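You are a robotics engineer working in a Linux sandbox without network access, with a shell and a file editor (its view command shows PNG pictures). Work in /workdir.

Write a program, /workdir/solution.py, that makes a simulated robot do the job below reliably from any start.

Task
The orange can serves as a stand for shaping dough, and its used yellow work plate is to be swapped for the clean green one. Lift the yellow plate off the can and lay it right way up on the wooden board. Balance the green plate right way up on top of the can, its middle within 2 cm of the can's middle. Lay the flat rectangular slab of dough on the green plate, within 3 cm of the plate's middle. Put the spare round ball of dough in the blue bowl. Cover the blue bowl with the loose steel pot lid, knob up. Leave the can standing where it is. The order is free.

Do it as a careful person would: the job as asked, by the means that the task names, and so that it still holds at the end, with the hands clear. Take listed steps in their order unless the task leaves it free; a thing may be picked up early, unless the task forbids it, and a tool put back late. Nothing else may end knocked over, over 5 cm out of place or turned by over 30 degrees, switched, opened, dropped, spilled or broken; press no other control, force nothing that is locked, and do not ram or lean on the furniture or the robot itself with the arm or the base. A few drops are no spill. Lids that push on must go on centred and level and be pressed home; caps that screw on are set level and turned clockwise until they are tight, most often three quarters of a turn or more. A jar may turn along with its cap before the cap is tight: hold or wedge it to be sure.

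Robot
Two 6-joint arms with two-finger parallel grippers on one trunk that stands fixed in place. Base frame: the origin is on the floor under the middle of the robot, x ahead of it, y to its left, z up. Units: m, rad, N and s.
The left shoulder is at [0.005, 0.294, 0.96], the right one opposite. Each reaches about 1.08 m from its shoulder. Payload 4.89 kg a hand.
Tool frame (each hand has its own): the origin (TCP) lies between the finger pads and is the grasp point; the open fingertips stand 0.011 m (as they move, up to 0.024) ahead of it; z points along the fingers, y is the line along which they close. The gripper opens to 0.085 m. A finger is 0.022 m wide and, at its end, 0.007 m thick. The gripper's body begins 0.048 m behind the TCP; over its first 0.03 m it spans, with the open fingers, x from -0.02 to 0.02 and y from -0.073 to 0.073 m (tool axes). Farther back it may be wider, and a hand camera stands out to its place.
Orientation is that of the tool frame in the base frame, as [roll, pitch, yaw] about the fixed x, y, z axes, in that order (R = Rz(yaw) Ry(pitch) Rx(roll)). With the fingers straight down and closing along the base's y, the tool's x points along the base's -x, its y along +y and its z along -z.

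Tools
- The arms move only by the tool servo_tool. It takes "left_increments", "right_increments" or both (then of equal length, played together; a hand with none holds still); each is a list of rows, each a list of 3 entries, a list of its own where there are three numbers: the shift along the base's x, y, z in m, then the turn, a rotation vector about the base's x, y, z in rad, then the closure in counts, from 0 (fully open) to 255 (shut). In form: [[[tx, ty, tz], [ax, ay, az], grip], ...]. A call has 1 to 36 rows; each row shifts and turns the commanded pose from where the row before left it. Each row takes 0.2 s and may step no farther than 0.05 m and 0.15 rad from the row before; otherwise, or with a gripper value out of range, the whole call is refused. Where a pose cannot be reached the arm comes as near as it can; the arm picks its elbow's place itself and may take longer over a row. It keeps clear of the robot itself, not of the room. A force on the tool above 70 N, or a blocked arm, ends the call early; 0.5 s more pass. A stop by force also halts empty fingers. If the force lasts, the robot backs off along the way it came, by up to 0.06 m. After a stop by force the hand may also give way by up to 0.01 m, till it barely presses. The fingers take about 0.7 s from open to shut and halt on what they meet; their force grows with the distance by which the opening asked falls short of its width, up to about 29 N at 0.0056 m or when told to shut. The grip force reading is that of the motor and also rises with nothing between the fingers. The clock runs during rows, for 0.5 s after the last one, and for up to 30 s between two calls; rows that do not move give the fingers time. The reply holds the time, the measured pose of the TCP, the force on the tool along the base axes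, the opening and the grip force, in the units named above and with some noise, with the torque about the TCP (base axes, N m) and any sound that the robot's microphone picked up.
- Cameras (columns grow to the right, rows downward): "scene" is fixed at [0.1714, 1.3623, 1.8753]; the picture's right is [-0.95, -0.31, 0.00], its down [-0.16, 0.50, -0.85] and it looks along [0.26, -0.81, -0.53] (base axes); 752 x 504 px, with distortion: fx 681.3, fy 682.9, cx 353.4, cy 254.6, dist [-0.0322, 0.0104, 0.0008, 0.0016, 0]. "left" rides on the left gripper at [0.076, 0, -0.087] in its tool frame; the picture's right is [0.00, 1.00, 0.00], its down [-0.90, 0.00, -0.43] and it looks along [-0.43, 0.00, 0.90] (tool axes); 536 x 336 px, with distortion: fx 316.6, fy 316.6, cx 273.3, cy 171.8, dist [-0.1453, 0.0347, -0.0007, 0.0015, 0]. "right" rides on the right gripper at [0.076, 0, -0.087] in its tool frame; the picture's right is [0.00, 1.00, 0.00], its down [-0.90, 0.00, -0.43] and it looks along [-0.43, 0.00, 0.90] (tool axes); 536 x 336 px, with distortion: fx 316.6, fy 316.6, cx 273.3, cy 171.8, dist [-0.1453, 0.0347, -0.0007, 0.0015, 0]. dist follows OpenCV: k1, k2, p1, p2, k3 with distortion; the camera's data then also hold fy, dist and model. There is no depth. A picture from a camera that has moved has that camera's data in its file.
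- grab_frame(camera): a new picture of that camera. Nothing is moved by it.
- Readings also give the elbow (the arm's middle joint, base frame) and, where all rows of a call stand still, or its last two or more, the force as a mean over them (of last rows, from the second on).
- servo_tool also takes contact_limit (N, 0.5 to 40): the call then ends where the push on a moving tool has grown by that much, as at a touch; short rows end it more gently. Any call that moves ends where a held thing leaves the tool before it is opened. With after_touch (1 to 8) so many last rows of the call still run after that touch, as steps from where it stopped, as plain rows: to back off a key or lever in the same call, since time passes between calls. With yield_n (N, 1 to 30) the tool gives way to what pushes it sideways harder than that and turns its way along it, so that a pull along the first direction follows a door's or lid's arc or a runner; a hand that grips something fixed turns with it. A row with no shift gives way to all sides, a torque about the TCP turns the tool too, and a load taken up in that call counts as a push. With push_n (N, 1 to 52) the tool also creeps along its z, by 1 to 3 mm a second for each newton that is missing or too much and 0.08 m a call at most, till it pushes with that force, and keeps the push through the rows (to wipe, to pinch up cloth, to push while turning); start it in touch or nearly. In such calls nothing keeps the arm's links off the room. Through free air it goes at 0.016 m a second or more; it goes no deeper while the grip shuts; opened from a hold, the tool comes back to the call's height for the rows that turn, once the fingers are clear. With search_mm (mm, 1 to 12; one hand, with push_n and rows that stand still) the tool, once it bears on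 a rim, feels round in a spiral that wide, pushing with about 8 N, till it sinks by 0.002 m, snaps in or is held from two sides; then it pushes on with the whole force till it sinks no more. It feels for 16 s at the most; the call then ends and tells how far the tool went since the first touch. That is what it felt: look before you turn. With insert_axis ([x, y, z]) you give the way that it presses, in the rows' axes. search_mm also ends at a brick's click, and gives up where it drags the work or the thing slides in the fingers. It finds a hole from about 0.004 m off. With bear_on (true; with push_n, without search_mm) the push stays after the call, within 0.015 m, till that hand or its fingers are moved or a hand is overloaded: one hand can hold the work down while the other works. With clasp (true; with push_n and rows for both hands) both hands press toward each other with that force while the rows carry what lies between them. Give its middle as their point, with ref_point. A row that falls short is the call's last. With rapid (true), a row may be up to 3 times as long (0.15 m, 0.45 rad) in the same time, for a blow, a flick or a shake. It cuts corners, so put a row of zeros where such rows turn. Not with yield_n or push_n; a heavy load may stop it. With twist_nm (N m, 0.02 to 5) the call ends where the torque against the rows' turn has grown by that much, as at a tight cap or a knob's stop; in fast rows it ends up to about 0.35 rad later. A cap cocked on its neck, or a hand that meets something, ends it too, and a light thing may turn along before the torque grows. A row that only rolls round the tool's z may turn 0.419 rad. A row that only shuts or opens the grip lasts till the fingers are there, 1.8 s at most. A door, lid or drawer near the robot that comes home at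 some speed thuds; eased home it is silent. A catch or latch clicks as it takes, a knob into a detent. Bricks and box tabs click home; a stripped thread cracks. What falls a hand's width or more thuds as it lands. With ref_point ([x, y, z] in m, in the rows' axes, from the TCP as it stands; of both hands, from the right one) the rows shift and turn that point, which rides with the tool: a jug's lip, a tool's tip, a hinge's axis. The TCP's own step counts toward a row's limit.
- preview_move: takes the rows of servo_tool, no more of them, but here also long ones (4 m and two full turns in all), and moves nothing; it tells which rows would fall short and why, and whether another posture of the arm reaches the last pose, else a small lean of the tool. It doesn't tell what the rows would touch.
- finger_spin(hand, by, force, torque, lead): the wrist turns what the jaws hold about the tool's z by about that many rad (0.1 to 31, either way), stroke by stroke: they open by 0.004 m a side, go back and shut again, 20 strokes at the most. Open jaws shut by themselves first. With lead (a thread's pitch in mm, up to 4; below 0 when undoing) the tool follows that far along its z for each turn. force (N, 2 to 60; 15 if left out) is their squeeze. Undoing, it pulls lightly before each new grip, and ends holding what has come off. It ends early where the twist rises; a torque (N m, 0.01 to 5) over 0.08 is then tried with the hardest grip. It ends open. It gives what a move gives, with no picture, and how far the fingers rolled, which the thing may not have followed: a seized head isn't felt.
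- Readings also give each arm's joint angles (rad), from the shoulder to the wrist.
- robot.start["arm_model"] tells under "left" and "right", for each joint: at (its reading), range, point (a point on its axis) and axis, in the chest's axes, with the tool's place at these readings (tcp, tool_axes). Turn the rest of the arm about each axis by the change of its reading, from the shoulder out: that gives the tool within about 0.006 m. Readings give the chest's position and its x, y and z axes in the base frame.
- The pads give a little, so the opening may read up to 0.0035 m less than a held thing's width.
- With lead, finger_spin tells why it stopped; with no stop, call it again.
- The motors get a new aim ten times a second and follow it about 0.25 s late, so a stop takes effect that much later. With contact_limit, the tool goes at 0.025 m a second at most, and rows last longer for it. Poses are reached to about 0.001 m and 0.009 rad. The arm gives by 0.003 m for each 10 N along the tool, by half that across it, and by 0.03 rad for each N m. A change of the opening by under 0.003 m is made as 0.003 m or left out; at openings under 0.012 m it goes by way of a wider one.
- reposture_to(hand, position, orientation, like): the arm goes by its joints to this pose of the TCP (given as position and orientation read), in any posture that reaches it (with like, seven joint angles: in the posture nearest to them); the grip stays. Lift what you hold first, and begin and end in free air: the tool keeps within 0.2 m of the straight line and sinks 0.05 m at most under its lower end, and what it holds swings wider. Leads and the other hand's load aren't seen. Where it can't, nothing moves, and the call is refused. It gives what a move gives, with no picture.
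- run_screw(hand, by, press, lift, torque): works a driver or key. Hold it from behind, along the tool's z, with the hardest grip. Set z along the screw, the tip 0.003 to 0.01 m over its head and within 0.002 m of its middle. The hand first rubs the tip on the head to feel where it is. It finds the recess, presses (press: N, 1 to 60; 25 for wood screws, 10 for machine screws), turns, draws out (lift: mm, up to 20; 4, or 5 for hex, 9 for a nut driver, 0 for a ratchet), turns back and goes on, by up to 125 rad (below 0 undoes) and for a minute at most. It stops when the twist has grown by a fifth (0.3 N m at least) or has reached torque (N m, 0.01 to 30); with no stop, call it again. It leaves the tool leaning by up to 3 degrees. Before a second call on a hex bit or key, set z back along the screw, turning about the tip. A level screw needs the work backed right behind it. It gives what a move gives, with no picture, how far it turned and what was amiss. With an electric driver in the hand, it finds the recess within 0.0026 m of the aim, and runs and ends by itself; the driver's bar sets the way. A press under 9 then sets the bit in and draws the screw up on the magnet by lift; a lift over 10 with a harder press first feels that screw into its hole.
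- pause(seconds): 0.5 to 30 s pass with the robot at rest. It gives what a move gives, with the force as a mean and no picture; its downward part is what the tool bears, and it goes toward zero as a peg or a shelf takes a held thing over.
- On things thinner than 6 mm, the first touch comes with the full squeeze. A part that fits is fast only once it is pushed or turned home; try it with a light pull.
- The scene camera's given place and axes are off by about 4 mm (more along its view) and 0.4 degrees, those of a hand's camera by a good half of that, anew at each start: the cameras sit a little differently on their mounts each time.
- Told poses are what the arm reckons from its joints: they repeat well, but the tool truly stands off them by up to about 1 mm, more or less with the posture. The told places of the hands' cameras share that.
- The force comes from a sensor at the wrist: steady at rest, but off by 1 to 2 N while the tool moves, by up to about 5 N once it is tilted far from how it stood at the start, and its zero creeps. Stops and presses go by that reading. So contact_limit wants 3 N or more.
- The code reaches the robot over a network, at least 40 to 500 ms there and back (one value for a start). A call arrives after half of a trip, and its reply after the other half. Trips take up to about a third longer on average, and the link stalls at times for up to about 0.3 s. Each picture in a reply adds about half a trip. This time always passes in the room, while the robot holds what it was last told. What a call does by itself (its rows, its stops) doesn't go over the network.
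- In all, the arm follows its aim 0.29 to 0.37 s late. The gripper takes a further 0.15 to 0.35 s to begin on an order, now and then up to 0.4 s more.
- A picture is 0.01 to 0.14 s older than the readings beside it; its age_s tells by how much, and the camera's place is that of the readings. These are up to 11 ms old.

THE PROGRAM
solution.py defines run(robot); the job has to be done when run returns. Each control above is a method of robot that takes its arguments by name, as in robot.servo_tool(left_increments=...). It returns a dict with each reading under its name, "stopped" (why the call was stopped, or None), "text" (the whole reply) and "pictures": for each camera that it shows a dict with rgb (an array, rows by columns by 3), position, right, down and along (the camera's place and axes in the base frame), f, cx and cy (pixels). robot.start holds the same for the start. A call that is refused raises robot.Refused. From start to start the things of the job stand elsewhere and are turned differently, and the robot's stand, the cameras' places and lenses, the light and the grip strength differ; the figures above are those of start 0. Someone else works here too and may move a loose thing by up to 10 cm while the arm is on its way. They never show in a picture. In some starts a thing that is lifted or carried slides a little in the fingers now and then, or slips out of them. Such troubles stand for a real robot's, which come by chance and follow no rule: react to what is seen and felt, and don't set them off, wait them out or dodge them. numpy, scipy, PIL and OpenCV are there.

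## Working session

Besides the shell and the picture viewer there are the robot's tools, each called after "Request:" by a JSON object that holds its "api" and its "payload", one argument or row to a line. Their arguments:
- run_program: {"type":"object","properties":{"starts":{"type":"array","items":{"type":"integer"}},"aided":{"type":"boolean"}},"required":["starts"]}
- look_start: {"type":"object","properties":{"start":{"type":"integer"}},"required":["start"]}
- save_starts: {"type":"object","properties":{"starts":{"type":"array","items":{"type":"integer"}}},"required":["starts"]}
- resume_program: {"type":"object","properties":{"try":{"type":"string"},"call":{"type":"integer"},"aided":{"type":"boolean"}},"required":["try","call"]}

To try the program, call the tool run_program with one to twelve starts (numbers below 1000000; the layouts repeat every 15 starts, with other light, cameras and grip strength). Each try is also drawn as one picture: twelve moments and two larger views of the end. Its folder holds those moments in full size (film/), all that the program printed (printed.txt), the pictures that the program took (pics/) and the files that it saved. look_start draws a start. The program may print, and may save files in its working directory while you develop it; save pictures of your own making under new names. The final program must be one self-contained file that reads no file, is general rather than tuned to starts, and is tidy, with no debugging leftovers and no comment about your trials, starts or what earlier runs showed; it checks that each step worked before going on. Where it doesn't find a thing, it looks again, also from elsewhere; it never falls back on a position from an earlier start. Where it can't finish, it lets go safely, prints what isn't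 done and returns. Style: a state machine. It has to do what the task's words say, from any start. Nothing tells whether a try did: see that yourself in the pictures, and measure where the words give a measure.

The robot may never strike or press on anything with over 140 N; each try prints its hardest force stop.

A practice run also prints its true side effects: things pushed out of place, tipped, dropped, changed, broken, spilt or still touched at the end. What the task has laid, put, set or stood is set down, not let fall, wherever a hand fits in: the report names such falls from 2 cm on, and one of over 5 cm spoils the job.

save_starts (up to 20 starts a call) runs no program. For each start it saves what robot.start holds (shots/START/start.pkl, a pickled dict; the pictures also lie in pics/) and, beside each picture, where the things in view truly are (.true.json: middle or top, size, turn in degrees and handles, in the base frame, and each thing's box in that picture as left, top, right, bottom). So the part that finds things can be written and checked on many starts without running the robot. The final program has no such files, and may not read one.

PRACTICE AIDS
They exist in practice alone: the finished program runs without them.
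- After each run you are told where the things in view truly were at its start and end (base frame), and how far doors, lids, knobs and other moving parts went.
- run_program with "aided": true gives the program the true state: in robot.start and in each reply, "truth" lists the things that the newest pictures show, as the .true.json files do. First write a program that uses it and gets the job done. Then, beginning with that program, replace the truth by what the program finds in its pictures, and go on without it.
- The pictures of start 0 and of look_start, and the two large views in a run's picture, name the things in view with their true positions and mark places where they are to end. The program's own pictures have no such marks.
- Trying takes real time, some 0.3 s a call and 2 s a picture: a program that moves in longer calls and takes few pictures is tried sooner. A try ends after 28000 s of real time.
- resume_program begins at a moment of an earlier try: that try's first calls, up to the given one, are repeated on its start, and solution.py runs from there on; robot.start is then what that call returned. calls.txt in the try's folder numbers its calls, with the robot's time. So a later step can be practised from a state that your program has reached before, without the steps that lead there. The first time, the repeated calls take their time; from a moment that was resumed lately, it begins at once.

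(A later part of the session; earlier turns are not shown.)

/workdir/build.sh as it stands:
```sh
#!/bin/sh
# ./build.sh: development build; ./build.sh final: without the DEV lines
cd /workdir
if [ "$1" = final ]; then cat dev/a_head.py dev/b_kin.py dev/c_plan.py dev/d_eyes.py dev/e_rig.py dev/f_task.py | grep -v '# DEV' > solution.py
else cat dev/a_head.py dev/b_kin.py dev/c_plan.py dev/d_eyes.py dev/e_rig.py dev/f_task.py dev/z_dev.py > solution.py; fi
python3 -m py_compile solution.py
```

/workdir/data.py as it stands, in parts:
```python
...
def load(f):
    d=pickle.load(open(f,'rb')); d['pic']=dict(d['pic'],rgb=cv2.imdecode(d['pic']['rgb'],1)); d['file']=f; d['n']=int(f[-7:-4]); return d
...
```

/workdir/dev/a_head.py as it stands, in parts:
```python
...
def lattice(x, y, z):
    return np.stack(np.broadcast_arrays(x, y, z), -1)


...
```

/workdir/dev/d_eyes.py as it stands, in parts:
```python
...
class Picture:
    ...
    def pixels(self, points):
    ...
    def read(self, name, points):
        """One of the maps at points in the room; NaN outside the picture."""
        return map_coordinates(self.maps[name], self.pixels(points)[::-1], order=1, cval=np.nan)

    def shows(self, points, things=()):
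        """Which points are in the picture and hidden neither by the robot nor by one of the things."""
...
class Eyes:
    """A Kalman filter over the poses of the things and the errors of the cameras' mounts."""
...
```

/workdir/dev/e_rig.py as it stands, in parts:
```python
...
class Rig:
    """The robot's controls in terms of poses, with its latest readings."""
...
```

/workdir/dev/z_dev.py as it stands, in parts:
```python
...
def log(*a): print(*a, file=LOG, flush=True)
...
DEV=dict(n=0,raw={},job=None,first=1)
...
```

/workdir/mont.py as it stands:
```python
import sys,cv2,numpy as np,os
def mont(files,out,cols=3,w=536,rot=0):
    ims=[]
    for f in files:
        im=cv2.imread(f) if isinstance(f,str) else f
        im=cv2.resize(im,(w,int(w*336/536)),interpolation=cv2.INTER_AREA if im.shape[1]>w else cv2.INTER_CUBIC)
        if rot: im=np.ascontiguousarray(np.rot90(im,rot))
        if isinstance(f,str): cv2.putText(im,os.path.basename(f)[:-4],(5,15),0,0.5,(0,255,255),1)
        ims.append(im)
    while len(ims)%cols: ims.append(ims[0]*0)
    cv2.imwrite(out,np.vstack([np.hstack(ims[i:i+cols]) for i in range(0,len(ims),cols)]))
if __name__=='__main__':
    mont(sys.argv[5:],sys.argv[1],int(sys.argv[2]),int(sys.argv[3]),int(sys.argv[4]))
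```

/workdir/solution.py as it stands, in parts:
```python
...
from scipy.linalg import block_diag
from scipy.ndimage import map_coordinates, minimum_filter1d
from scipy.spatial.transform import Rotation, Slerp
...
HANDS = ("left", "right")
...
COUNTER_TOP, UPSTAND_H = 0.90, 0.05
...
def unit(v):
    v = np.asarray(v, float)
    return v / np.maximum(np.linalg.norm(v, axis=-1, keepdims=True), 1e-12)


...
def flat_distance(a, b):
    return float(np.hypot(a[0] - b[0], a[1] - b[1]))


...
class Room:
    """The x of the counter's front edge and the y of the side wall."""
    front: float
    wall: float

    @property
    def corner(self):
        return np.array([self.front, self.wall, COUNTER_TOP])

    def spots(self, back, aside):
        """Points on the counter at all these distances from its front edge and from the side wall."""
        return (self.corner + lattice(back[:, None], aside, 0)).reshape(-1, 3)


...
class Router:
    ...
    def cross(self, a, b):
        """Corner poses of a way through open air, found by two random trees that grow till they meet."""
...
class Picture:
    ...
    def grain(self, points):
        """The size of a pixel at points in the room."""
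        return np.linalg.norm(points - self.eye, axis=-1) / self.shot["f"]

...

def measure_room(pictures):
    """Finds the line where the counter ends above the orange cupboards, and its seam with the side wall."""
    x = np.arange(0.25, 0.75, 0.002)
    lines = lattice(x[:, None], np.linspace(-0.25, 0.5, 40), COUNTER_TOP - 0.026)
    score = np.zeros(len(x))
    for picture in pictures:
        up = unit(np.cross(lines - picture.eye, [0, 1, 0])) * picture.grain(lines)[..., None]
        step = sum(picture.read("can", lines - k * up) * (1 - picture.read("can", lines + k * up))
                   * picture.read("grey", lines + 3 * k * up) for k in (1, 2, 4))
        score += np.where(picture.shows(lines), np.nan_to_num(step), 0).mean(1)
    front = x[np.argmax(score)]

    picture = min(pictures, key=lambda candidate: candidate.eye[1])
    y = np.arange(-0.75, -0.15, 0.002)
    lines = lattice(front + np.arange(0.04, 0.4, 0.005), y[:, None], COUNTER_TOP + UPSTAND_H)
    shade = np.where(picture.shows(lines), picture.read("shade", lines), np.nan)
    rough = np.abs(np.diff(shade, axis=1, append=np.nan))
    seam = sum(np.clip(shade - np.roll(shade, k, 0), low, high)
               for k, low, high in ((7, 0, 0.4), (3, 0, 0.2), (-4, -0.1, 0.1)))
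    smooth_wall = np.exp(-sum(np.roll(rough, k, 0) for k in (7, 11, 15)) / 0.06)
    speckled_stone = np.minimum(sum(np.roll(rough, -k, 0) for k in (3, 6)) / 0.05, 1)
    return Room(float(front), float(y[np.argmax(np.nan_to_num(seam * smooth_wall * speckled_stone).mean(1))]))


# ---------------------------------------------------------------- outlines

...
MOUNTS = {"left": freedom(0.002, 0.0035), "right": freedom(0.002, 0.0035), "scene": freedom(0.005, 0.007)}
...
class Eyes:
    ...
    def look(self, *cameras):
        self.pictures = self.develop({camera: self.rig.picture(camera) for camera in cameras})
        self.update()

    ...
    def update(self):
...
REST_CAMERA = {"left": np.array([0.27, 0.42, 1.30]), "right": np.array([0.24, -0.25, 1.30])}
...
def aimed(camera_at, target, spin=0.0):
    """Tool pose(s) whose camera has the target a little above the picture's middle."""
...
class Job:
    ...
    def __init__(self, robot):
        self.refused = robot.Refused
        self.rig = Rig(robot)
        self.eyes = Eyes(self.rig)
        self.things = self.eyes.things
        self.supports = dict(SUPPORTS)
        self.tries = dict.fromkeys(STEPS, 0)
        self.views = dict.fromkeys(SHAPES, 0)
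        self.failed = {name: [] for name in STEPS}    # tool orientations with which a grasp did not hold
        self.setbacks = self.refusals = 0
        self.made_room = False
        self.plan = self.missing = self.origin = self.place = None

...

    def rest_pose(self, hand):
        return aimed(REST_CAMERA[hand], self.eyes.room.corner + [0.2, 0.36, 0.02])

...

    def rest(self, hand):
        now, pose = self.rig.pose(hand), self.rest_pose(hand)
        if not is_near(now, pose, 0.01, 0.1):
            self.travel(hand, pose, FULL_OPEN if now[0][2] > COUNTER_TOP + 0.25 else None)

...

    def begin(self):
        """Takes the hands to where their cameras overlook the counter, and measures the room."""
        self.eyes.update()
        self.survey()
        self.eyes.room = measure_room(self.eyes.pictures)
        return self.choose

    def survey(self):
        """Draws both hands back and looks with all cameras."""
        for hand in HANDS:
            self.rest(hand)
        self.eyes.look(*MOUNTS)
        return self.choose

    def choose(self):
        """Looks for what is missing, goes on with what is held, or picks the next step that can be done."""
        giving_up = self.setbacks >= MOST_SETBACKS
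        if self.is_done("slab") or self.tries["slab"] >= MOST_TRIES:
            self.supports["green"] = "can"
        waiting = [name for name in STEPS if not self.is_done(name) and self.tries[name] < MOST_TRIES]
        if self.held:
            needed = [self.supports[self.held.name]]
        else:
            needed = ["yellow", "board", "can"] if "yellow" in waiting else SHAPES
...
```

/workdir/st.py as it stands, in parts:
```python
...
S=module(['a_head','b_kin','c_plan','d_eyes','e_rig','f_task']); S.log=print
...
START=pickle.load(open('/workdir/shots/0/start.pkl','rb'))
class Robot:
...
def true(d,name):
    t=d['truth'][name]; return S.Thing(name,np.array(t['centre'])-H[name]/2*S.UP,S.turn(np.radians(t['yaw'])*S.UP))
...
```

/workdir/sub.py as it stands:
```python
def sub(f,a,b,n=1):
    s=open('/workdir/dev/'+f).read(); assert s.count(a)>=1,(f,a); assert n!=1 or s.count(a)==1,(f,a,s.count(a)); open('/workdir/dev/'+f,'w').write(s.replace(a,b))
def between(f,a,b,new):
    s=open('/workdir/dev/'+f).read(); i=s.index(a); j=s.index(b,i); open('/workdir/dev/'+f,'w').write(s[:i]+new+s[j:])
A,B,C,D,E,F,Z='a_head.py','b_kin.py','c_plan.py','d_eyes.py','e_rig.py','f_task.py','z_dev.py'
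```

View /workdir/view/sp401.png

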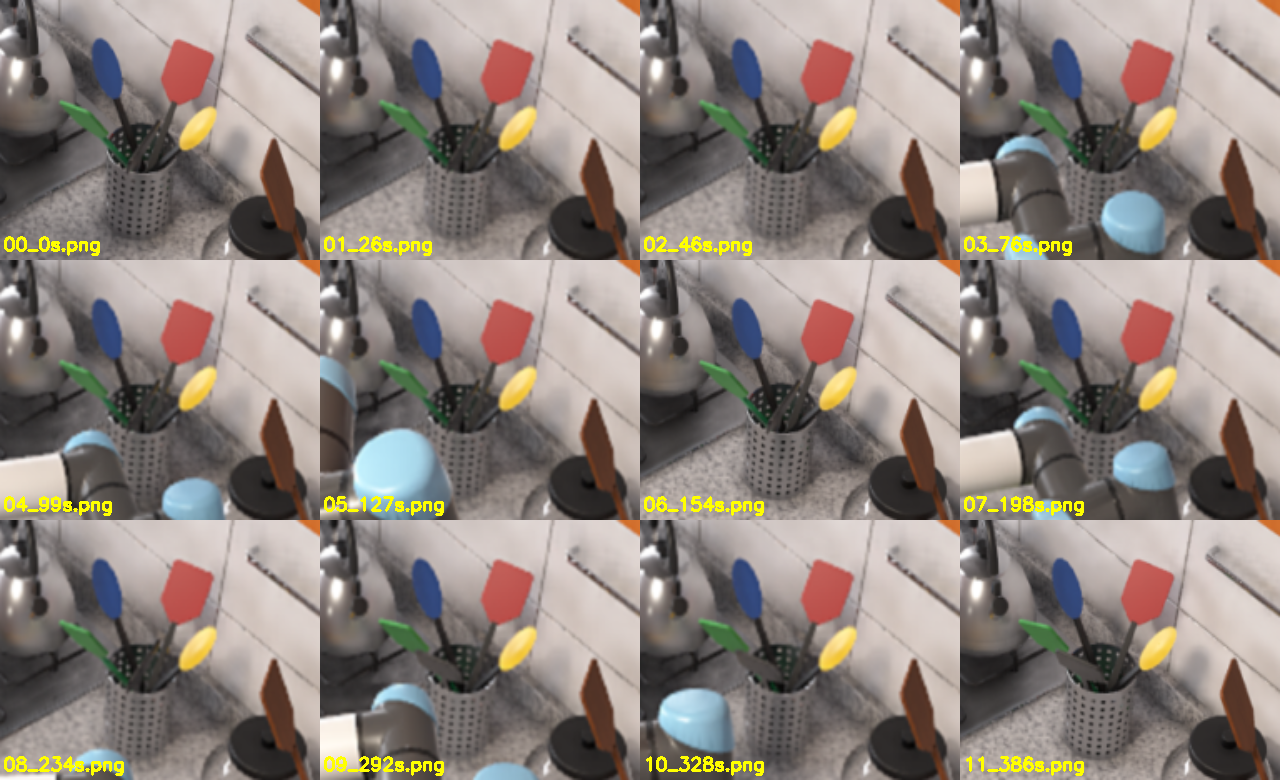

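```bash
cd /workdir && python3 - <<'E'
import json,glob,numpy as np,os
run='runs/036_start401'
calls=[l.split() for l in open(run+'/calls.txt')]
fs=sorted(glob.glob(run+'/pics/*.json'))
gr=[c for c in calls if c[3]=='grab_frame']
print(len(fs),len(gr))
CA=np.array([[0.0, 1.0, 0.0], [-0.9035, 0.0, -0.4286], [-0.4286, 0.0, 0.9035]])
for f,c in zip(fs[-len(gr):],gr):
    t=float(c[1])
    if 228<t<380 and 'left' in f:
        j=json.load(open(f)); A=np.array([j['right'],j['down'],j['along']]); R=A.T@CA
        p=np.array(j['position'])-R@[0.076,0,-0.087]
        print(c[0],t,os.path.basename(f),p.round(3),'x',R[:,0].round(2),'z',R[:,2].round(2))
E
```

```text
160 157
142 230.1 167_left.json [ 0.651 -0.201  0.939] x [ 0.97  0.26 -0.  ] z [ 0.   -0.01 -1.  ]
146 234.4 172_left.json [ 0.65  -0.2    0.989] x [ 0.97  0.26 -0.  ] z [ 0.   -0.01 -1.  ]
149 240.7 175_left.json [0.819 0.068 1.088] x [0.75 0.63 0.19] z [ 0.14  0.13 -0.98]
152 244.1 178_left.json [0.84  0.082 0.998] x [0.52 0.85 0.13] z [ 0.07  0.11 -0.99]
156 248.7 183_left.json [0.844 0.088 0.949] x [0.5  0.85 0.13] z [ 0.06  0.12 -0.99]
160 252.8 187_left.json [0.833 0.088 0.967] x [0.5  0.85 0.13] z [ 0.06  0.12 -0.99]
163 255.3 190_left.json [0.824 0.088 0.985] x [0.5  0.85 0.13] z [ 0.06  0.12 -0.99]
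166 257.8 193_left.json [0.817 0.095 1.003] x [0.5  0.85 0.13] z [ 0.06  0.12 -0.99]
169 263.4 197_left.json [0.834 0.128 1.107] x [0.76 0.64 0.13] z [ 0.1   0.09 -0.99]
172 268.1 200_left.json [0.767 0.039 1.162] x [0.91 0.41 0.13] z [ 0.12  0.05 -0.99]
175 271.7 203_left.json [ 0.689 -0.111  1.125] x [ 0.99 -0.12  0.13] z [ 0.12 -0.02 -0.99]
178 274.3 206_left.json [ 0.689 -0.111  1.125] x [ 0.99 -0.12  0.13] z [ 0.12 -0.02 -0.99]
182 280.2 210_left.json [ 0.602 -0.073  1.134] x [0.99 0.05 0.13] z [ 0.13 -0.   -0.99]
185 284.1 213_left.json [ 0.577 -0.089  1.127] x [0.93 0.38 0.03] z [ 0.02  0.01 -1.  ]
188 287.9 216_left.json [ 0.614 -0.159  1.115] x [ 0.61  0.78 -0.14] z [-0.08 -0.11 -0.99]
191 291.7 220_left.json [ 0.652 -0.196  1.048] x [ 0.38  0.9  -0.22] z [-0.09 -0.2  -0.98]
194 295.6 223_left.json [ 0.591 -0.136  1.113] x [ 0.35  0.91 -0.22] z [-0.08 -0.2  -0.98]
197 299.6 226_left.json [ 0.544 -0.093  1.119] x [ 0.52  0.84 -0.18] z [-0.1  -0.15 -0.98]
200 303.6 229_left.json [ 0.579 -0.134  1.12 ] x [ 0.93  0.38 -0.06] z [-0.06 -0.   -1.  ]
203 307.5 233_left.json [ 0.611 -0.173  1.12 ] x [ 0.98 -0.21  0.06] z [ 0.06  0.01 -1.  ]
206 309.5 236_left.json [ 0.611 -0.173  1.12 ] x [ 0.98 -0.2   0.06] z [ 0.06  0.01 -1.  ]
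210 313.5 240_left.json [ 0.518 -0.08   1.123] x [ 0.99 -0.15  0.06] z [ 0.06  0.01 -1.  ]
213 316.9 243_left.json [ 0.562 -0.118  1.112] x [ 0.94  0.33 -0.08] z [-0.09  0.   -1.  ]
216 320.6 246_left.json [ 0.611 -0.163  1.101] x [ 0.65  0.72 -0.24] z [-0.18 -0.16 -0.97]
219 324.4 249_left.json [ 0.654 -0.193  1.052] x [ 0.35  0.87 -0.33] z [-0.16 -0.29 -0.94]
222 328.5 253_left.json [ 0.558 -0.096  1.104] x [ 0.32  0.89 -0.34] z [-0.15 -0.3  -0.94]
225 332.4 256_left.json [ 0.568 -0.109  1.095] x [ 0.67  0.71 -0.22] z [-0.18 -0.13 -0.98]
228 336.3 259_left.json [ 0.609 -0.152  1.067] x [ 0.98  0.21 -0.07] z [-0.07  0.02 -1.  ]
231 340.6 262_left.json [ 0.65  -0.197  1.038] x [ 0.92 -0.38  0.09] z [ 0.1 -0.  -1. ]
234 345.1 265_left.json [ 0.552 -0.117  1.112] x [0.99 0.14 0.09] z [ 0.08  0.05 -1.  ]
237 349.2 269_left.json [ 0.541 -0.087  1.136] x [0.68 0.73 0.09] z [ 0.02  0.1  -0.99]
240 353.3 272_left.json [ 0.547 -0.065  1.151] x [0.01 1.   0.08] z [-0.1   0.08 -0.99]
243 357.2 275_left.json [ 0.551 -0.044  1.164] x [-0.65  0.76  0.06] z [-0.14 -0.03 -0.99]
246 361.1 278_left.json [ 0.558 -0.023  1.177] x [-0.99  0.12  0.05] z [-0.07 -0.15 -0.99]
249 364.7 281_left.json [ 0.61  -0.111  1.131] x [-0.93 -0.36  0.05] z [ 0.01 -0.17 -0.99]
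252 368.4 285_left.json [ 0.65  -0.196  1.038] x [-0.79 -0.61  0.05] z [ 0.06 -0.16 -0.98]
256 373.2 289_left.json [ 0.651 -0.195  1.011] x [-0.8  -0.6   0.04] z [ 0.1  -0.21 -0.97]
260 377.6 293_left.json [ 0.645 -0.185  1.061] x [-0.8  -0.6   0.04] z [ 0.1  -0.21 -0.97]
```

```bash
cd /workdir && P=runs/036_start401/pics; ls $P | sed -n '185,215p' | grep png | tr '\n' ' '; python3 mont.py view/m401.png 3 430 0 $(for n in 179 184 188 191 194 198 201 204 207 211 214 217; do ls $P/${n}_*.png; done)
```

```text
191_right.png 193_left.png 194_right.png 197_left.png 198_right.png 200_left.png 201_right.png 203_left.png 204_right.png 206_left.png 207_right.png 208_scene.png 210_left.png 211_right.png 213_left.png 
```

View /workdir/view/m401.png

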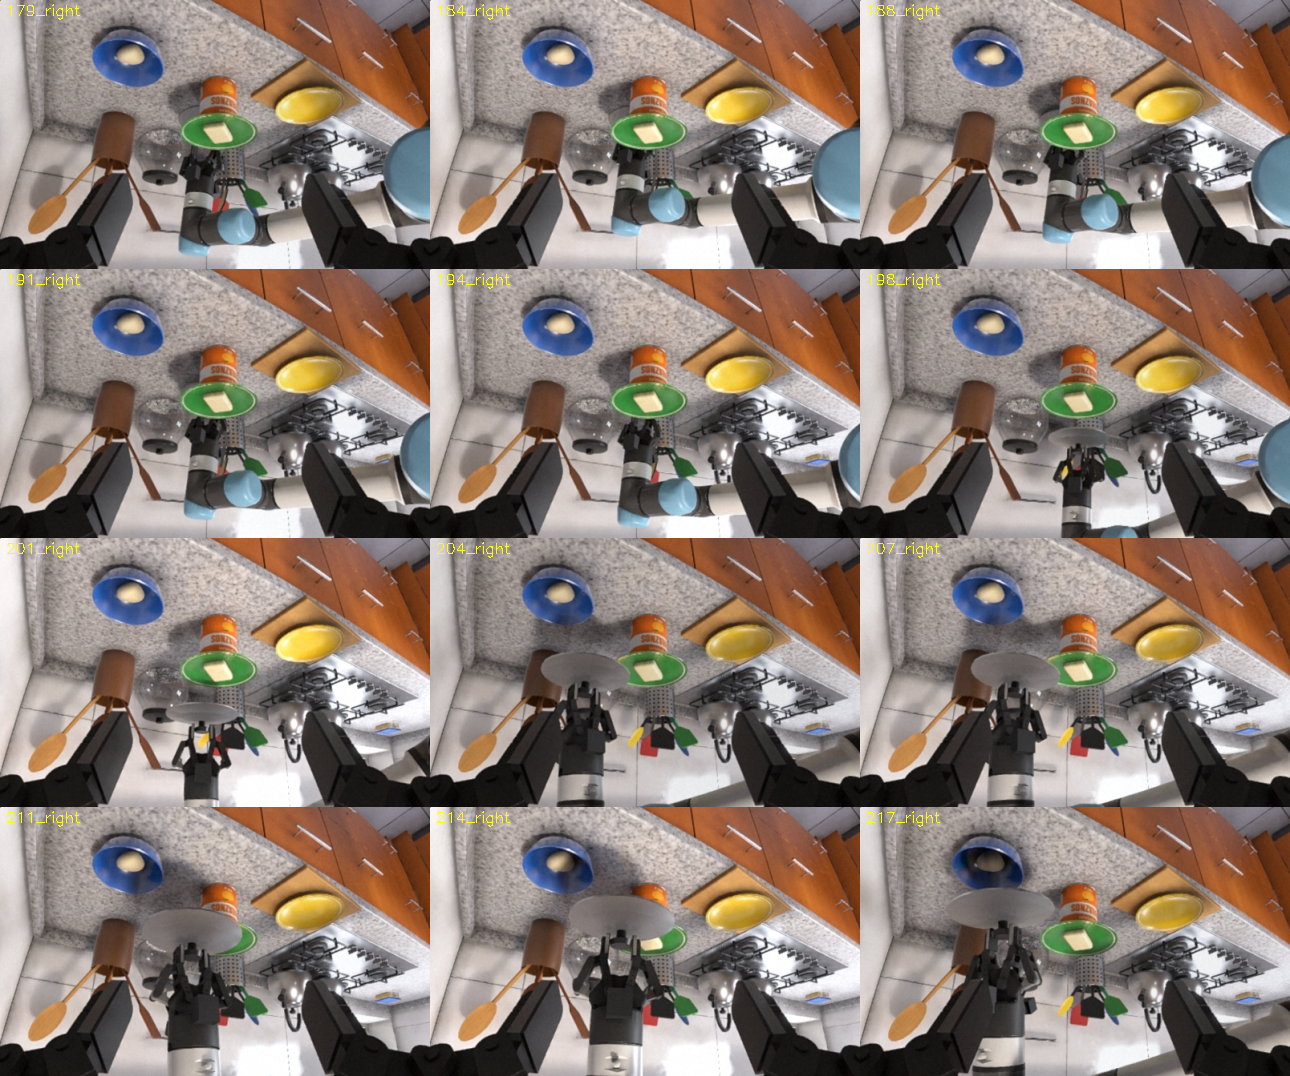

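```bash
cd /workdir && cat data.py | head -40; cat > fin.py <<'E'
"""helpers for final (unlogged) runs: rebuild pictures and poses from pics/"""
import json,glob,os,pickle,numpy as np,cv2
from st import S,START,Robot
def shot(f):
    j=json.load(open(f)); d={k:(np.array(v) if isinstance(v,list) else v) for k,v in j.items()}
    d['rgb']=cv2.imread(f[:-4]+'png')[...,::-1].copy(); return d
def tool(s):
    A=np.array([s['right'],s['down'],s['along']]); R=A.T@S.CAMERA_AXES
    u,_,v=np.linalg.svd(R); R=u@v
    return s['position']-R@S.CAMERA_AT,R
def looks(run):
    fs=sorted(glob.glob(f'/workdir/runs/{run}/pics/*.json')); G=[]; last=None
    for f in fs:
        n,c=os.path.basename(f)[:-5].split('_'); n=int(n)
        if G and (c in G[-1] or n>last+1) or not G: G.append({})
        G[-1][c]=f; last=n
    return G
def rig_for(g):
    rd=dict(START); sh={c:shot(f) for c,f in g.items()}
    for h in S.HANDS:
        if h in sh:
            p,R=tool(sh[h]); rd[h+'_position']=p; rd[h+'_orientation']=S.Rotation.from_matrix(R).as_euler('xyz')
    rd['pictures']=sh
    return S.Rig(Robot(rd))
E
python3 - <<'E'
from fin import *
for run in sorted(glob.glob('runs/036_start4*'))+sorted(glob.glob('runs/032_start2*')):
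    run=run.split('/')[1]; G=looks(run); g=[g for g in G[1:] if 'scene' in g][0]
    e=S.Eyes(rig_for(g)); print(run,[os.path.basename(f)[:-5] for f in g.values()],round(e.room.front,3),round(e.room.wall,3))
E
```

```text
import pickle,glob,numpy as np,cv2,sys,types
def load(f):
    d=pickle.load(open(f,'rb')); d['pic']=dict(d['pic'],rgb=cv2.imdecode(d['pic']['rgb'],1)); d['file']=f; d['n']=int(f[-7:-4]); return d
def files(run): return sorted(glob.glob(f'/workdir/runs/{run}/shot_*.pkl'))
def module(parts=None):
    m=types.ModuleType('sol'); sys.modules['sol']=m
    src=open('/workdir/solution.py').read() if parts is None else ''.join(open('/workdir/dev/'+p+'.py').read() for p in parts)
    open('/tmp/sol_%d.py'%__import__('os').getpid(),'w').write(src)
    exec(compile(src,'/tmp/sol_%d.py'%__import__('os').getpid(),'exec'),m.__dict__); return m
036_start401 ['004_left', '005_right', '006_scene'] 0.492 -0.324
036_start402 ['004_left', '005_right', '006_scene'] 0.392 -0.344
036_start403 ['004_left', '005_right', '006_scene'] 0.49 -0.396
036_start404 ['004_left', '005_right', '006_scene'] 0.494 -0.45
036_start405 ['004_left', '005_right', '006_scene'] 0.446 -0.398
036_start406 ['005_left', '006_right', '007_scene'] 0.492 -0.252
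036_start407 ['004_left', '005_right', '006_scene'] 0.544 -0.446
036_start408 ['004_left', '005_right', '006_scene'] 0.496 -0.45
036_start409 ['004_left', '005_right', '006_scene'] 0.49 -0.502
036_start410 ['004_left', '005_right', '006_scene'] 0.444 -0.496
036_start411 ['004_left', '005_right', '006_scene'] 0.534 -0.398
036_start412 ['004_left', '005_right', '006_scene'] 0.54 -0.45
032_start201 ['004_left', '005_right', '006_scene'] 0.542 -0.394
032_start202 ['004_left', '005_right', '006_scene'] 0.54 -0.448
032_start203 ['004_left', '005_right', '006_scene'] 0.544 -0.446
032_start204 ['004_left', '005_right', '006_scene'] 0.492 -0.496
032_start205 ['004_left', '005_right', '006_scene'] 0.44 -0.446
032_start206 ['004_left', '005_right', '006_scene'] 0.492 -0.4
032_start207 ['004_left', '005_right', '006_scene'] 0.392 -0.346
032_start208 ['004_left', '005_right', '006_scene'] 0.492 -0.394
032_start209 ['004_left', '005_right', '006_scene'] 0.492 -0.446
032_start210 ['004_left', '005_right', '006_scene'] 0.438 -0.396
```

```bash
cd /workdir && P=runs/036_start401/pics; python3 mont.py view/m401b.png 3 430 0 $(for n in 172 175 178 183 187 190 193 197 200; do ls $P/${n}_*.png; done)
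```

```text
(no output)
```

```bash
cd /workdir && python3 - <<'E'
from fin import *
from mont import mont
ims=[]
for run,w in (('036_start401',-0.398),('036_start406',-0.398),('036_start403',-0.398),('036_start409',-0.498)):
    G=looks(run); g=[g for g in G[1:] if 'scene' in g][0]
    e=S.Eyes(rig_for(g)); pic=[p for p in e.pictures if p.camera=='right'][0]
    im=cv2.resize(np.ascontiguousarray(pic.shot['rgb'][::-1,::-1,::-1]),None,fx=1.25,fy=1.25,interpolation=cv2.INTER_CUBIC)
    H,W=pic.shot['rgb'].shape[:2]
    for y,c in ((w,(0,255,0)),(e.room.wall,(0,0,255))):
        P=S.lattice(e.room.front+np.arange(0.04,0.4,0.04),y,0.95)
        for u,v in zip(*pic.pixels(P)): cv2.circle(im,(int((W-1-u+.5)*1.25),int((H-1-v+.5)*1.25)),1,c,-1)
    cv2.putText(im,run,(5,15),0,.5,(0,255,255),1); ims.append(im)
mont(ims,'view/wall.png',2,670)
E
```

```text
(no output)
```

View /workdir/view/wall.png

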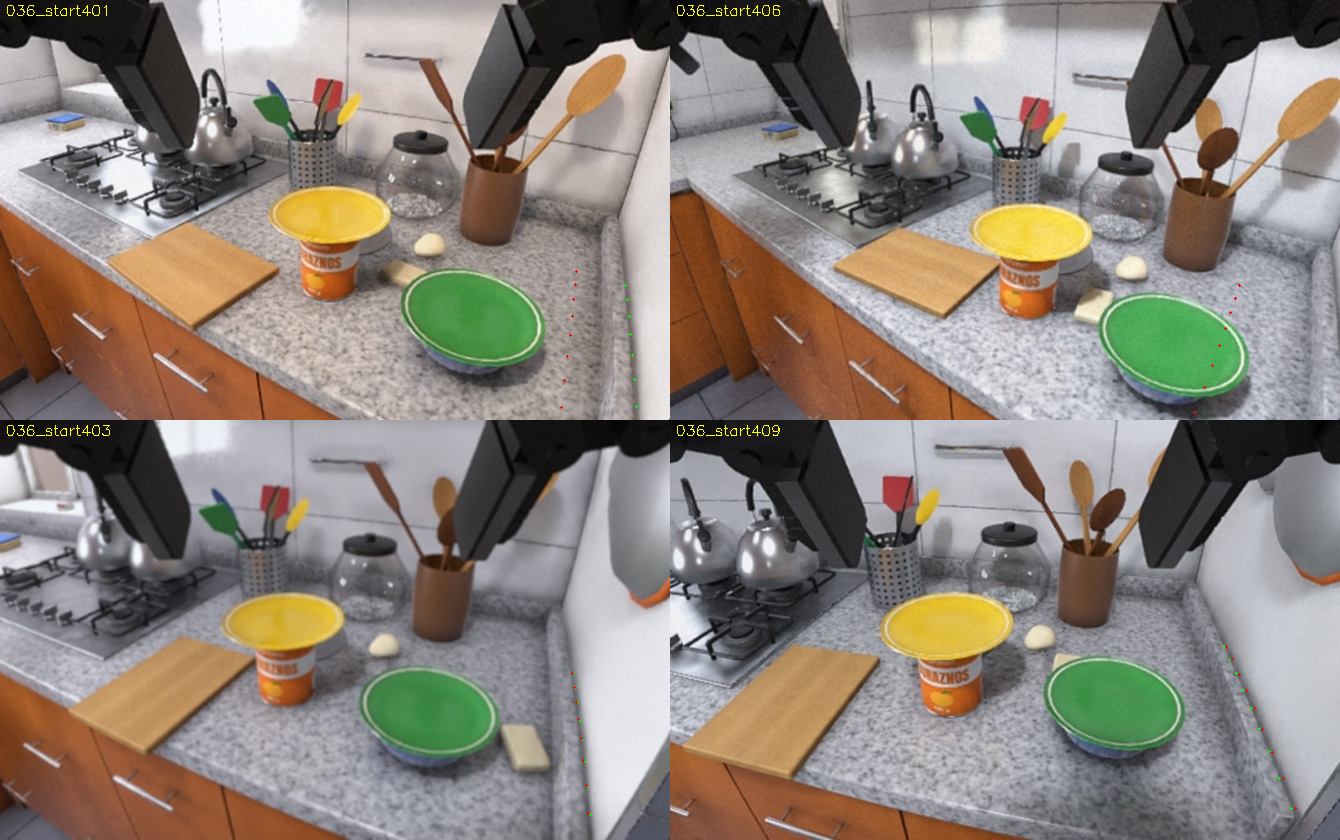

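```bash
cd /workdir && ls shots | tr '\n' ' '; ls runs | wc -l; cat > room3.py <<'E'
"""collect first and second looks of all runs with the true room"""
from fin import *
import data
BOWL={}
for s in range(15):
    t=json.load(open(glob.glob(f'shots/{s}/pics/*scene.true.json')[0])) if glob.glob(f'shots/{s}/pics/*scene.true.json') else None
    if s==0: print(str(t)[:400])
E
python3 room3.py; ls shots/0 shots/0/pics; ls runs | cut -c1-3 | uniq -c | tr '\n' ' '
```

```text
0 1 10 11 12 13 14 15 16 17 18 19 2 3 4 5 6 7 8 9 125
{'time_s': 0.0, 'things': [{'name': 'fruit plate', 'centre': [0.63, 0.03, 1.026], 'size': [0.18, 0.18, 0.023], 'yaw': -90.0, 'tilt': 0, 'foot_top_z': [1.015, 1.038], 'box': [304, 223, 378, 261]}, {'name': 'wooden board', 'centre': [0.561, 0.227, 0.908], 'size': [0.26, 0.18, 0.016], 'yaw': -95.0, 'tilt': 0, 'foot_top_z': [0.9, 0.916], 'box': [280, 296, 399, 387]}, {'name': 'bread plate', 'centre': 
shots/0:
pics
start.pkl

shots/0/pics:
000_left.json
000_left.png
000_left.true.json
000_right.json
000_right.png
000_right.true.json
000_scene.json
000_scene.png
000_scene.true.json
      1 002       1 003       3 004       1 005       1 006      12 007       1 008       1 009       1 010       1 011       1 012       2 013       6 014       4 015       6 016       1 017       1 018       1 019       1 020      10 021       1 022       1 023       1 024       1 025       1 026       1 027       1 028       1 029       8 030      10 031      10 032       4 033       5 034      12 035      12 036 
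```

```bash
cd /workdir && cat > room3.py <<'E'
"""collect first and second looks of all runs with the true room"""
from fin import *
TR={}
for s in range(15):
    T={t['name']:t for c in ('scene','left','right') for t in json.load(open(f'shots/{s}/pics/000_{c}.true.json'))['things']}
    b=T['bread plate']['centre'] if 'bread plate' in T else np.array(T['fruit plate']['centre'])-[0.03,0.23,0]
    TR[s]=(round(b[0]-0.158,3),round(b[1]-0.198,3))
def cases():
    seen=set(); out=[]
    for d in sorted(glob.glob('runs/0*'),reverse=True):
        run=d.split('/')[1]; s=int(run.split('start')[1])
        if s in seen or int(run[:3])<13: continue
        G=looks(run)
        if not G or not os.path.basename(G[0].get('scene','x')).startswith('000'): continue
        g=[g for g in G[1:] if len(g)==3]
        if not g: continue
        seen.add(s); out.append((run,TR[s%15],G[0],g[0]))
    return out
if __name__=='__main__':
    print(TR)
    for run,tr,g0,g1 in cases():
        o=f'{run:13s} {tr}'
        for g in (g0,g1):
            e=S.Eyes(rig_for(g)); o+='  %4.0f %4.0f'%(1e3*(e.room.front-tr[0]),1e3*(e.room.wall-tr[1]))
        print(o)
E
python3 room3.py | awk 'NR==1 || ($4^2>64||$5^2>64||$6^2>64||$7^2>64) {print} END{print NR}'
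```

```text
{0: (0.442, -0.398), 1: (0.492, -0.398), 2: (0.542, -0.448), 3: (0.492, -0.448), 4: (0.492, -0.498), 5: (0.442, -0.498), 6: (0.542, -0.398), 7: (0.542, -0.448), 8: (0.542, -0.448), 9: (0.492, -0.498), 10: (0.442, -0.448), 11: (0.492, -0.398), 12: (0.392, -0.348), 13: (0.492, -0.398), 14: (0.492, -0.448)}
036_start406  (0.492, -0.398)     4  148     0  146
036_start401  (0.492, -0.398)     2   76     0   74
035_start301  (0.492, -0.398)     0   12     0   12
033_start208  (0.492, -0.398)     4  104     0    2
031_start36   (0.542, -0.398)    -2   70    -6   68
016_start3    (0.492, -0.448)     0   10     0    6
014_start15   (0.442, -0.398)     4 -150     2  -66
64
```

```bash
cd /workdir && cat > room4.py <<'E'
from room3 import *
C=[]
for run,tr,g0,g1 in cases()[:40]:
    C.append((tr,S.Eyes(rig_for(g1)).pictures+S.Eyes(rig_for(g0)).pictures))
def vote(name,xs,ys,zs):
    P=np.stack(np.meshgrid(xs,ys,zs,indexing='ij'),-1); sh=P.shape[:3]; P=P.reshape(-1,3)
    tot=np.zeros(len(P)); n=np.zeros(len(P))
    for tr,pics in C:
        for pic in pics:
            v=pic.read(name,P+[*tr,0.9]); ok=np.isfinite(v); tot+=np.nan_to_num(v); n+=ok
    s=tot/np.maximum(n,1); m=s>0.85*s.max()
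    print(name,'peak',P[np.argmax(s)].round(3),s.max().round(2),'mean',P[m].mean(0).round(3),'ext',np.ptp(P[m],axis=0).round(3),'n',n[np.argmax(s)])
r=lambda a,b:np.arange(a,b,0.008)
vote('green',r(.3,.58),r(.55,.85),r(.15,.35))
vote('bowl',r(.3,.58),r(.55,.85),r(.15,.35))
vote('yellow',r(.3,.58),r(.5,.8),r(.15,.35))
vote('can',r(.4,.58),r(.15,.35),r(.0,.15))
vote('can',r(.4,.58),r(.55,.8),r(.18,.35))
E
python3 room4.py
```

```text
green peak [0.42  0.702 0.174] 0.87 mean [0.403 0.697 0.202] ext [0.072 0.056 0.096] n 160.0
bowl peak [0.484 0.774 0.238] 0.85 mean [0.483 0.773 0.235] ext [0.032 0.024 0.032] n 131.0
yellow peak [0.524 0.588 0.198] 0.94 mean [0.53  0.592 0.201] ext [0.048 0.04  0.056] n 160.0
can peak [0.528 0.238 0.144] 0.85 mean [0.512 0.243 0.134] ext [0.088 0.056 0.048] n 160.0
can peak [0.4  0.55 0.34] 0.11 mean [0.4  0.55 0.34] ext [0. 0. 0.] n 156.0
```

```bash
cd /workdir && cat > room5.py <<'E'
from room3 import *
from scipy.ndimage import gaussian_filter1d
LM=(("green",(0.400,0.697,0.203),0.04),("bowl",(0.483,0.773,0.235),0.03),("yellow",(0.530,0.592,0.200),0.03),("can",(0.493,0.250,0.100),0.06))
y=np.arange(-0.75,-0.15,0.002)
def marks(pictures,front):
    out=[]
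    for colour,(back,aside,up),half in LM:
        for pic in pictures:
            P=S.lattice(front+back,y[:,None]+aside+half*np.array([-1.6,-1.3,-0.5,-0.25,0,0.25,0.5,1.3,1.6]),0.9+up)
            v=np.nan_to_num(pic.read(colour,P))
            out.append(np.maximum(v[:,2:-2].mean(1)-v[:,[0,1,-2,-1]].mean(1),0))
    return gaussian_filter1d(np.sum(out,0),3)
def seam(pictures,front):
    picture = min(pictures, key=lambda candidate: candidate.eye[1])
    lines = S.lattice(front + np.arange(0.04, 0.4, 0.005), y[:, None], 0.95)
    shade = np.where(picture.shows(lines), picture.read("shade", lines), np.nan)
    rough = np.abs(np.diff(shade, axis=1, append=np.nan))
    seam = sum(np.clip(shade - np.roll(shade, k, 0), low, high) for k, low, high in ((7, 0, 0.4), (3, 0, 0.2), (-4, -0.1, 0.1)))
    smooth_wall = np.exp(-sum(np.roll(rough, k, 0) for k in (7, 11, 15)) / 0.06)
    speckled_stone = np.minimum(sum(np.roll(rough, -k, 0) for k in (3, 6)) / 0.05, 1)
    return np.nan_to_num(seam * smooth_wall * speckled_stone).mean(1)
if __name__=='__main__':
    R=[]
    for run,tr,g0,g1 in cases():
        for k,g in enumerate((g0,g1)):
            e=S.Eyes(rig_for(g)); m=marks(e.pictures,e.room.front); s=seam(e.pictures,e.room.front); i=np.argmax(m)
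            far=np.abs(y-y[i])>0.04; near=np.abs(y-y[i])<0.02; j=np.argmax(np.where(near,s,-1))
            R.append((run,k,1e3*(y[i]-tr[1]),m[i],m[far].max(),1e3*(y[j]-tr[1]),s[j],s[far].max()))
    pickle.dump(R,open('/tmp/R.pkl','wb'))
    for k in (0,1):
        A=np.array([r[2:] for r in R if r[1]==k]); print(k); print(np.percentile(A,[0,5,50,95,100],axis=0).round(2)); print('ratio',np.percentile(A[:,2]/A[:,1],[50,95,100]).round(2))
    for r in R:
        if abs(r[2])>9 or abs(r[5])>7 or r[6]<0.06: print(r[:2],np.round(r[2:],2))
E
python3 room5.py
```

```text
0
[[-4.020e+02  0.000e+00  0.000e+00 -4.020e+02  0.000e+00  2.000e-02]
 [-2.520e+02  0.000e+00  0.000e+00 -2.516e+02  0.000e+00  3.000e-02]
 [-4.000e+00  2.090e+00  7.800e-01  2.000e+00  1.400e-01  6.000e-02]
 [ 1.000e+01  2.980e+00  1.100e+00  1.160e+01  2.700e-01  2.000e-01]
 [ 3.000e+01  3.400e+00  1.420e+00  3.600e+01  4.400e-01  4.200e-01]]
ratio [nan nan nan]
1
[[-4.    4.2   0.57 -4.    0.    0.03]
 [-4.    4.81  0.72 -4.    0.04  0.05]
 [ 0.    7.32  1.34  0.    0.4   0.07]
 [ 4.    8.35  1.95 11.4   0.44  0.14]
 [ 6.    8.71  2.26 20.    0.46  0.17]]
ratio [0.18 0.28 0.36]
('036_start407', 0) [-6.    2.45  0.85  6.    0.03  0.03]
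('036_start406', 0) [-52.     0.86   0.83 -38.     0.     0.11]
('036_start406', 1) [ 0.    6.42  1.41 18.    0.    0.11]
('036_start405', 0) [-10.     2.1    0.51   2.     0.07   0.03]
('036_start403', 0) [-12.     1.64   0.95   4.     0.21   0.13]
('036_start402', 0) [-14.     1.56   1.37   2.     0.16   0.06]
('036_start401', 0) [ 8.    1.68  0.53 20.    0.02  0.16]
('036_start401', 1) [ 2.    7.06  1.33 20.    0.02  0.17]
('035_start315', 0) [10.    2.26  0.6  -2.    0.12  0.02]
('035_start314', 0) [-20.     1.82   0.95  -2.     0.14   0.1 ]
('035_start309', 0) [-18.     1.34   0.98  -4.     0.17   0.08]
('035_start308', 0) [-3.40e+01  1.75e+00  9.80e-01 -1.60e+01  1.00e-02  4.00e-02]
('035_start306', 0) [-10.     1.72   0.8    0.     0.1    0.04]
('035_start305', 0) [10.    2.74  0.81  0.    0.19  0.03]
('035_start303', 0) [-12.     1.78   0.46   2.     0.17   0.04]
('035_start302', 0) [0.   2.09 0.63 6.   0.06 0.03]
('035_start301', 0) [ 8.    1.45  0.51 12.    0.22  0.08]
('035_start301', 1) [ 2.    7.28  1.1  12.    0.22  0.06]
('034_start9', 0) [-2.52e+02  0.00e+00  0.00e+00 -2.48e+02  1.00e-02  2.60e-01]
('034_start13', 0) [12.    3.4   0.78  2.    0.21  0.03]
('033_start209', 0) [3.0e+01 9.6e-01 8.7e-01 3.6e+01 1.2e-01 3.0e-02]
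('033_start208', 0) [ -2.     2.34   1.   -10.     0.01   0.06]
('033_start203', 0) [-14.     2.39   0.8    4.     0.06   0.03]
('032_start210', 0) [-10.     1.69   1.     6.     0.15   0.07]
('032_start207', 0) [-4.02e+02  0.00e+00  0.00e+00 -4.02e+02  0.00e+00  9.00e-02]
('032_start206', 0) [-10.     1.53   0.97  -2.     0.18   0.04]
('031_start7', 0) [-3.02e+02  0.00e+00  0.00e+00 -2.90e+02  1.00e-02  4.20e-01]
('031_start39', 0) [10.    2.47  0.76  0.    0.17  0.04]
('031_start36', 0) [1.40e+01 2.14e+00 5.20e-01 2.20e+01 1.00e-02 4.00e-02]
('031_start36', 1) [6.00e+00 7.21e+00 7.20e-01 1.20e+01 1.00e-02 5.00e-02]
('031_start20', 0) [-2.52e+02  0.00e+00  0.00e+00 -2.48e+02  1.00e-02  2.40e-01]
('031_start17', 0) [-10.     1.84   1.25   4.     0.16   0.04]
('030_start10', 0) [-3.02e+02  0.00e+00  0.00e+00 -2.90e+02  0.00e+00  2.10e-01]
('016_start3', 0) [-10.     2.03   0.83   8.     0.13   0.08]
('015_start5', 0) [-2.52e+02  1.00e+00  7.80e-01 -2.52e+02  0.00e+00  1.40e-01]
('015_start11', 0) [-16.     1.85   1.1    0.     0.07   0.04]
('014_start75', 0) [10.    2.9   0.98  0.    0.19  0.03]
('014_start60', 0) [-12.     2.87   0.97  -2.     0.18   0.08]
('014_start15', 0) [-4.    2.41  0.63  0.    0.01  0.05]
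('014_start15', 1) [0.   5.53 1.16 0.   0.01 0.05]/workdir/room5.py:31: RuntimeWarning: invalid value encountered in divide
  A=np.array([r[2:] for r in R if r[1]==k]); print(k); print(np.percentile(A,[0,5,50,95,100],axis=0).round(2)); print('ratio',np.percentile(A[:,2]/A[:,1],[50,95,100]).round(2))
```

```bash
cd /workdir && cat > room6.py <<'E'
from room5 import *
np.set_printoptions(suppress=True,linewidth=150)
D=[]
for run,tr,g0,g1 in cases():
    for k,g in enumerate((g0,g1)):
        e=S.Eyes(rig_for(g)); D.append((run,k,tr[1],marks(e.pictures,e.room.front),seam(e.pictures,e.room.front),e.room.front-tr[0]))
pickle.dump(D,open('/tmp/D.pkl','wb'))
for k in (0,1): print('front',k,np.percentile([1e3*d[5] for d in D if d[1]==k],[0,5,50,95,100]).round(1))
for w,cap in ((0,1),(2,1),(4,1),(8,1),(8,0.15),(12,0.12)):
    for k in (0,1):
        T=[(d[3]+w*np.minimum(d[4],cap),d[2]) for d in D if d[1]==k]
        err=np.array([1e3*(y[np.argmax(t)]-tw) for t,tw in T]); pk=np.array([t.max() for t,_ in T])
        print(w,cap,k,np.percentile(err,[0,2,5,50,95,98,100]).round(0),'peak',np.percentile(pk,[0,5,50]).round(1),'worst-of-bad',pk[np.abs(err)>15].round(1))
E
python3 room6.py
```

```text
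front 0 [-2.  -1.8  2.   6.   6. ]
front 1 [-8. -6.  0.  2.  4.]
0 1 0 [-402. -302. -252.   -4.   10.   14.   30.] peak [0.  0.  2.1] worst-of-bad [0.9 1.8 1.3 1.8 0.  1.  0.  0.  0.  0.  1.  1.8]
0 1 1 [-4. -4. -4.  0.  4.  6.  6.] peak [4.2 4.8 7.3] worst-of-bad []
2 1 0 [-252.  -48.  -18.    0.    8.   12.   14.] peak [0.2 0.5 2.1] worst-of-bad [0.9 1.8 1.8 1.  1.8]
2 1 1 [-4. -4. -2.  0.  4.  4.  6.] peak [4.8 5.4 8. ] worst-of-bad []
4 1 0 [-52. -28. -12.   0.   6.  11.  14.] peak [0.4 1.  2.4] worst-of-bad [0.9 1.8 1.9]
4 1 1 [-4. -4. -4.  0.  4.  6. 10.] peak [5.5 6.1 8.8] worst-of-bad []
8 1 0 [-32.  -6.  -4.   2.   8.  15. 148.] peak [0.7 1.7 2.9] worst-of-bad [0.9 1.8 2.2]
8 1 1 [-4. -4. -4.  0.  4.  6. 12.] peak [ 5.6  7.1 10.4] worst-of-bad []
8 0.15 0 [-32.  -6.  -4.   0.   8.  15. 148.] peak [0.7 1.2 2.7] worst-of-bad [0.9 1.8 2.2]
8 0.15 1 [-4. -4. -4.  0.  4.  6. 10.] peak [5.4 5.7 8.5] worst-of-bad []
12 0.12 0 [ -6.  -6.  -4.   0.  10.  30. 148.] peak [1.1 1.4 3. ] worst-of-bad [1.4 2.4 2.2]
12 0.12 1 [-4. -4. -4.  0.  4.  6. 10.] peak [5.6 6.  8.8] worst-of-bad []
```

```bash
cd /workdir && cat > ed37.py <<'E'
from sub import *
s=open(D).read()
a=s.index('def measure_room(pictures):'); b=s.index('# ---------------------------------------------------------------- outlines')
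new='''LANDMARKS = (  # the utensils along the back wall: colour, place from the room's corner, half the width
    ("green", (0.400, 0.697, 0.203), 0.04),
    ("bowl", (0.483, 0.773, 0.235), 0.03),
    ("yellow", (0.530, 0.592, 0.200), 0.03),
    ("can", (0.493, 0.250, 0.100), 0.06),
)


def find_front(pictures):
    """The x of the line where the counter ends above the orange cupboards."""
    x = np.arange(0.25, 0.75, 0.002)
    lines = lattice(x[:, None], np.linspace(-0.25, 0.5, 40), COUNTER_TOP - 0.026)
    score = np.zeros(len(x))
    for picture in pictures:
        up = unit(np.cross(lines - picture.eye, [0, 1, 0])) * picture.grain(lines)[..., None]
        step = sum(picture.read("can", lines - k * up) * (1 - picture.read("can", lines + k * up))
                   * picture.read("grey", lines + 3 * k * up) for k in (1, 2, 4))
        score += np.where(picture.shows(lines), np.nan_to_num(step), 0).mean(1)
    return float(x[np.argmax(score)])


def landmark_scores(pictures, corners):
    """For each place of the room's corner, how many landmarks the pictures show where they would then be."""
    across = lattice(0, np.array([-1.6, -1.3, -0.5, -0.25, 0, 0.25, 0.5, 1.3, 1.6]), 0)
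    score = np.zeros(len(corners))
    for picture, (colour, place, half_width) in product(pictures, LANDMARKS):
        hits = np.nan_to_num(picture.read(colour, corners[:, None] + place + half_width * across))
        score += np.maximum(hits[:, 2:-2].mean(1) - hits[:, [0, 1, -2, -1]].mean(1), 0)
    return gaussian_filter1d(score, 3)


def seam_scores(picture, corners):
    """For each place of the room's corner, how well a dark seam parts the smooth wall from the speckled stone."""
    lines = corners[:, None] + lattice(np.arange(0.04, 0.4, 0.005), 0, UPSTAND_H)
    shade = np.where(picture.shows(lines), picture.read("shade", lines), np.nan)
    rough = np.abs(np.diff(shade, axis=1, append=np.nan))
    seam = sum(np.clip(shade - np.roll(shade, k, 0), low, high)
               for k, low, high in ((7, 0, 0.4), (3, 0, 0.2), (-4, -0.1, 0.1)))
    smooth_wall = np.exp(-sum(np.roll(rough, k, 0) for k in (7, 11, 15)) / 0.06)
    speckled_stone = np.minimum(sum(np.roll(rough, -k, 0) for k in (3, 6)) / 0.05, 1)
    return np.nan_to_num(seam * smooth_wall * speckled_stone).mean(1)


def measure_room(pictures):
    corners = lattice(find_front(pictures), np.arange(-0.75, -0.15, 0.002), COUNTER_TOP)
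    nearest_to_wall = min(pictures, key=lambda picture: picture.eye[1])
    score = landmark_scores(pictures, corners) + 3 * seam_scores(nearest_to_wall, corners)
    return Room(*corners[np.argmax(score), :2], firm=score.max() > 3.5)


'''
open(D,'w').write(s[:a]+new+s[b:])
sub(A,'from scipy.ndimage import map_coordinates','from scipy.ndimage import gaussian_filter1d, map_coordinates')
sub(A,'''    wall: float

''','''    wall: float
    firm: bool = False    # whether the pictures left no doubt about it

''')
sub(F,'''    def rest_pose(self, hand):
        return aimed(REST_CAMERA[hand], self.eyes.room.corner + [0.2, 0.36, 0.02])''','''    def rest_pose(self, hand, aside=0.0):
        return aimed(REST_CAMERA[hand], self.eyes.room.corner + [0.2, 0.36 + aside, 0.02])''')
sub(F,'''    def rest(self, hand):
        now, pose = self.rig.pose(hand), self.rest_pose(hand)''','''    def rest(self, hand, aside=0.0):
        now, pose = self.rig.pose(hand), self.rest_pose(hand, aside)''')
s=open(F).read()
a=s.index('    def begin(self):'); b=s.index('    def choose(self):')
new='''    def begin(self):
        self.eyes.update()
        return self.measure

    def measure(self):
        """Overlooks the counter, aiming anew each time, till the room is firmly where it was expected."""
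        if not self.glances:
            return None
        expected = self.eyes.room
        self.survey(self.glances.pop(0))
        room = self.eyes.room = measure_room(self.eyes.pictures)
        log('  room', expected, room)  # DEV
        self.measured = room.firm and flat_distance(room.corner, expected.corner) < 0.03
        return self.choose if self.measured else self.measure

    def survey(self, aside=0.0):
        """Draws both hands back and looks with all cameras."""
        for hand in HANDS:
            self.rest(hand, aside)
        self.eyes.look(*MOUNTS)
        return self.choose if self.measured else self.measure

'''
open(F,'w').write(s[:a]+new+s[b:])
sub(F,'''        self.made_room = False
''','''        self.glances = [0, 0, 0.12, -0.12, 0.24, 0]    # how far aside to aim in the looks that measure the room
        self.measured = self.made_room = False
''')
E
python3 ed37.py && ./build.sh final && awk 'length>120' solution.py | wc -l && python3 room3.py | awk 'NR>1 && ($4^2>400||$5^2>400||$6^2>36||$7^2>36) {print} END{print NR}'
```

```text
Traceback (most recent call last):
  File "/workdir/ed37.py", line 2, in <module>
    s=open(D).read()
      ~~~~^^^
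FileNotFoundError: [Errno 2] No such file or directory: 'd_eyes.py'
```

```bash
cd /workdir && python3 - <<'E'
import cv2,glob,numpy as np
rows=[]
for r in ('036_start404','036_start407'):
    im=cv2.imread(f'runs/{r}/film.png'); rows.append(im[:600])
cv2.imwrite('view/f2.png',np.vstack(rows))
E
```

```text
(no output)
```

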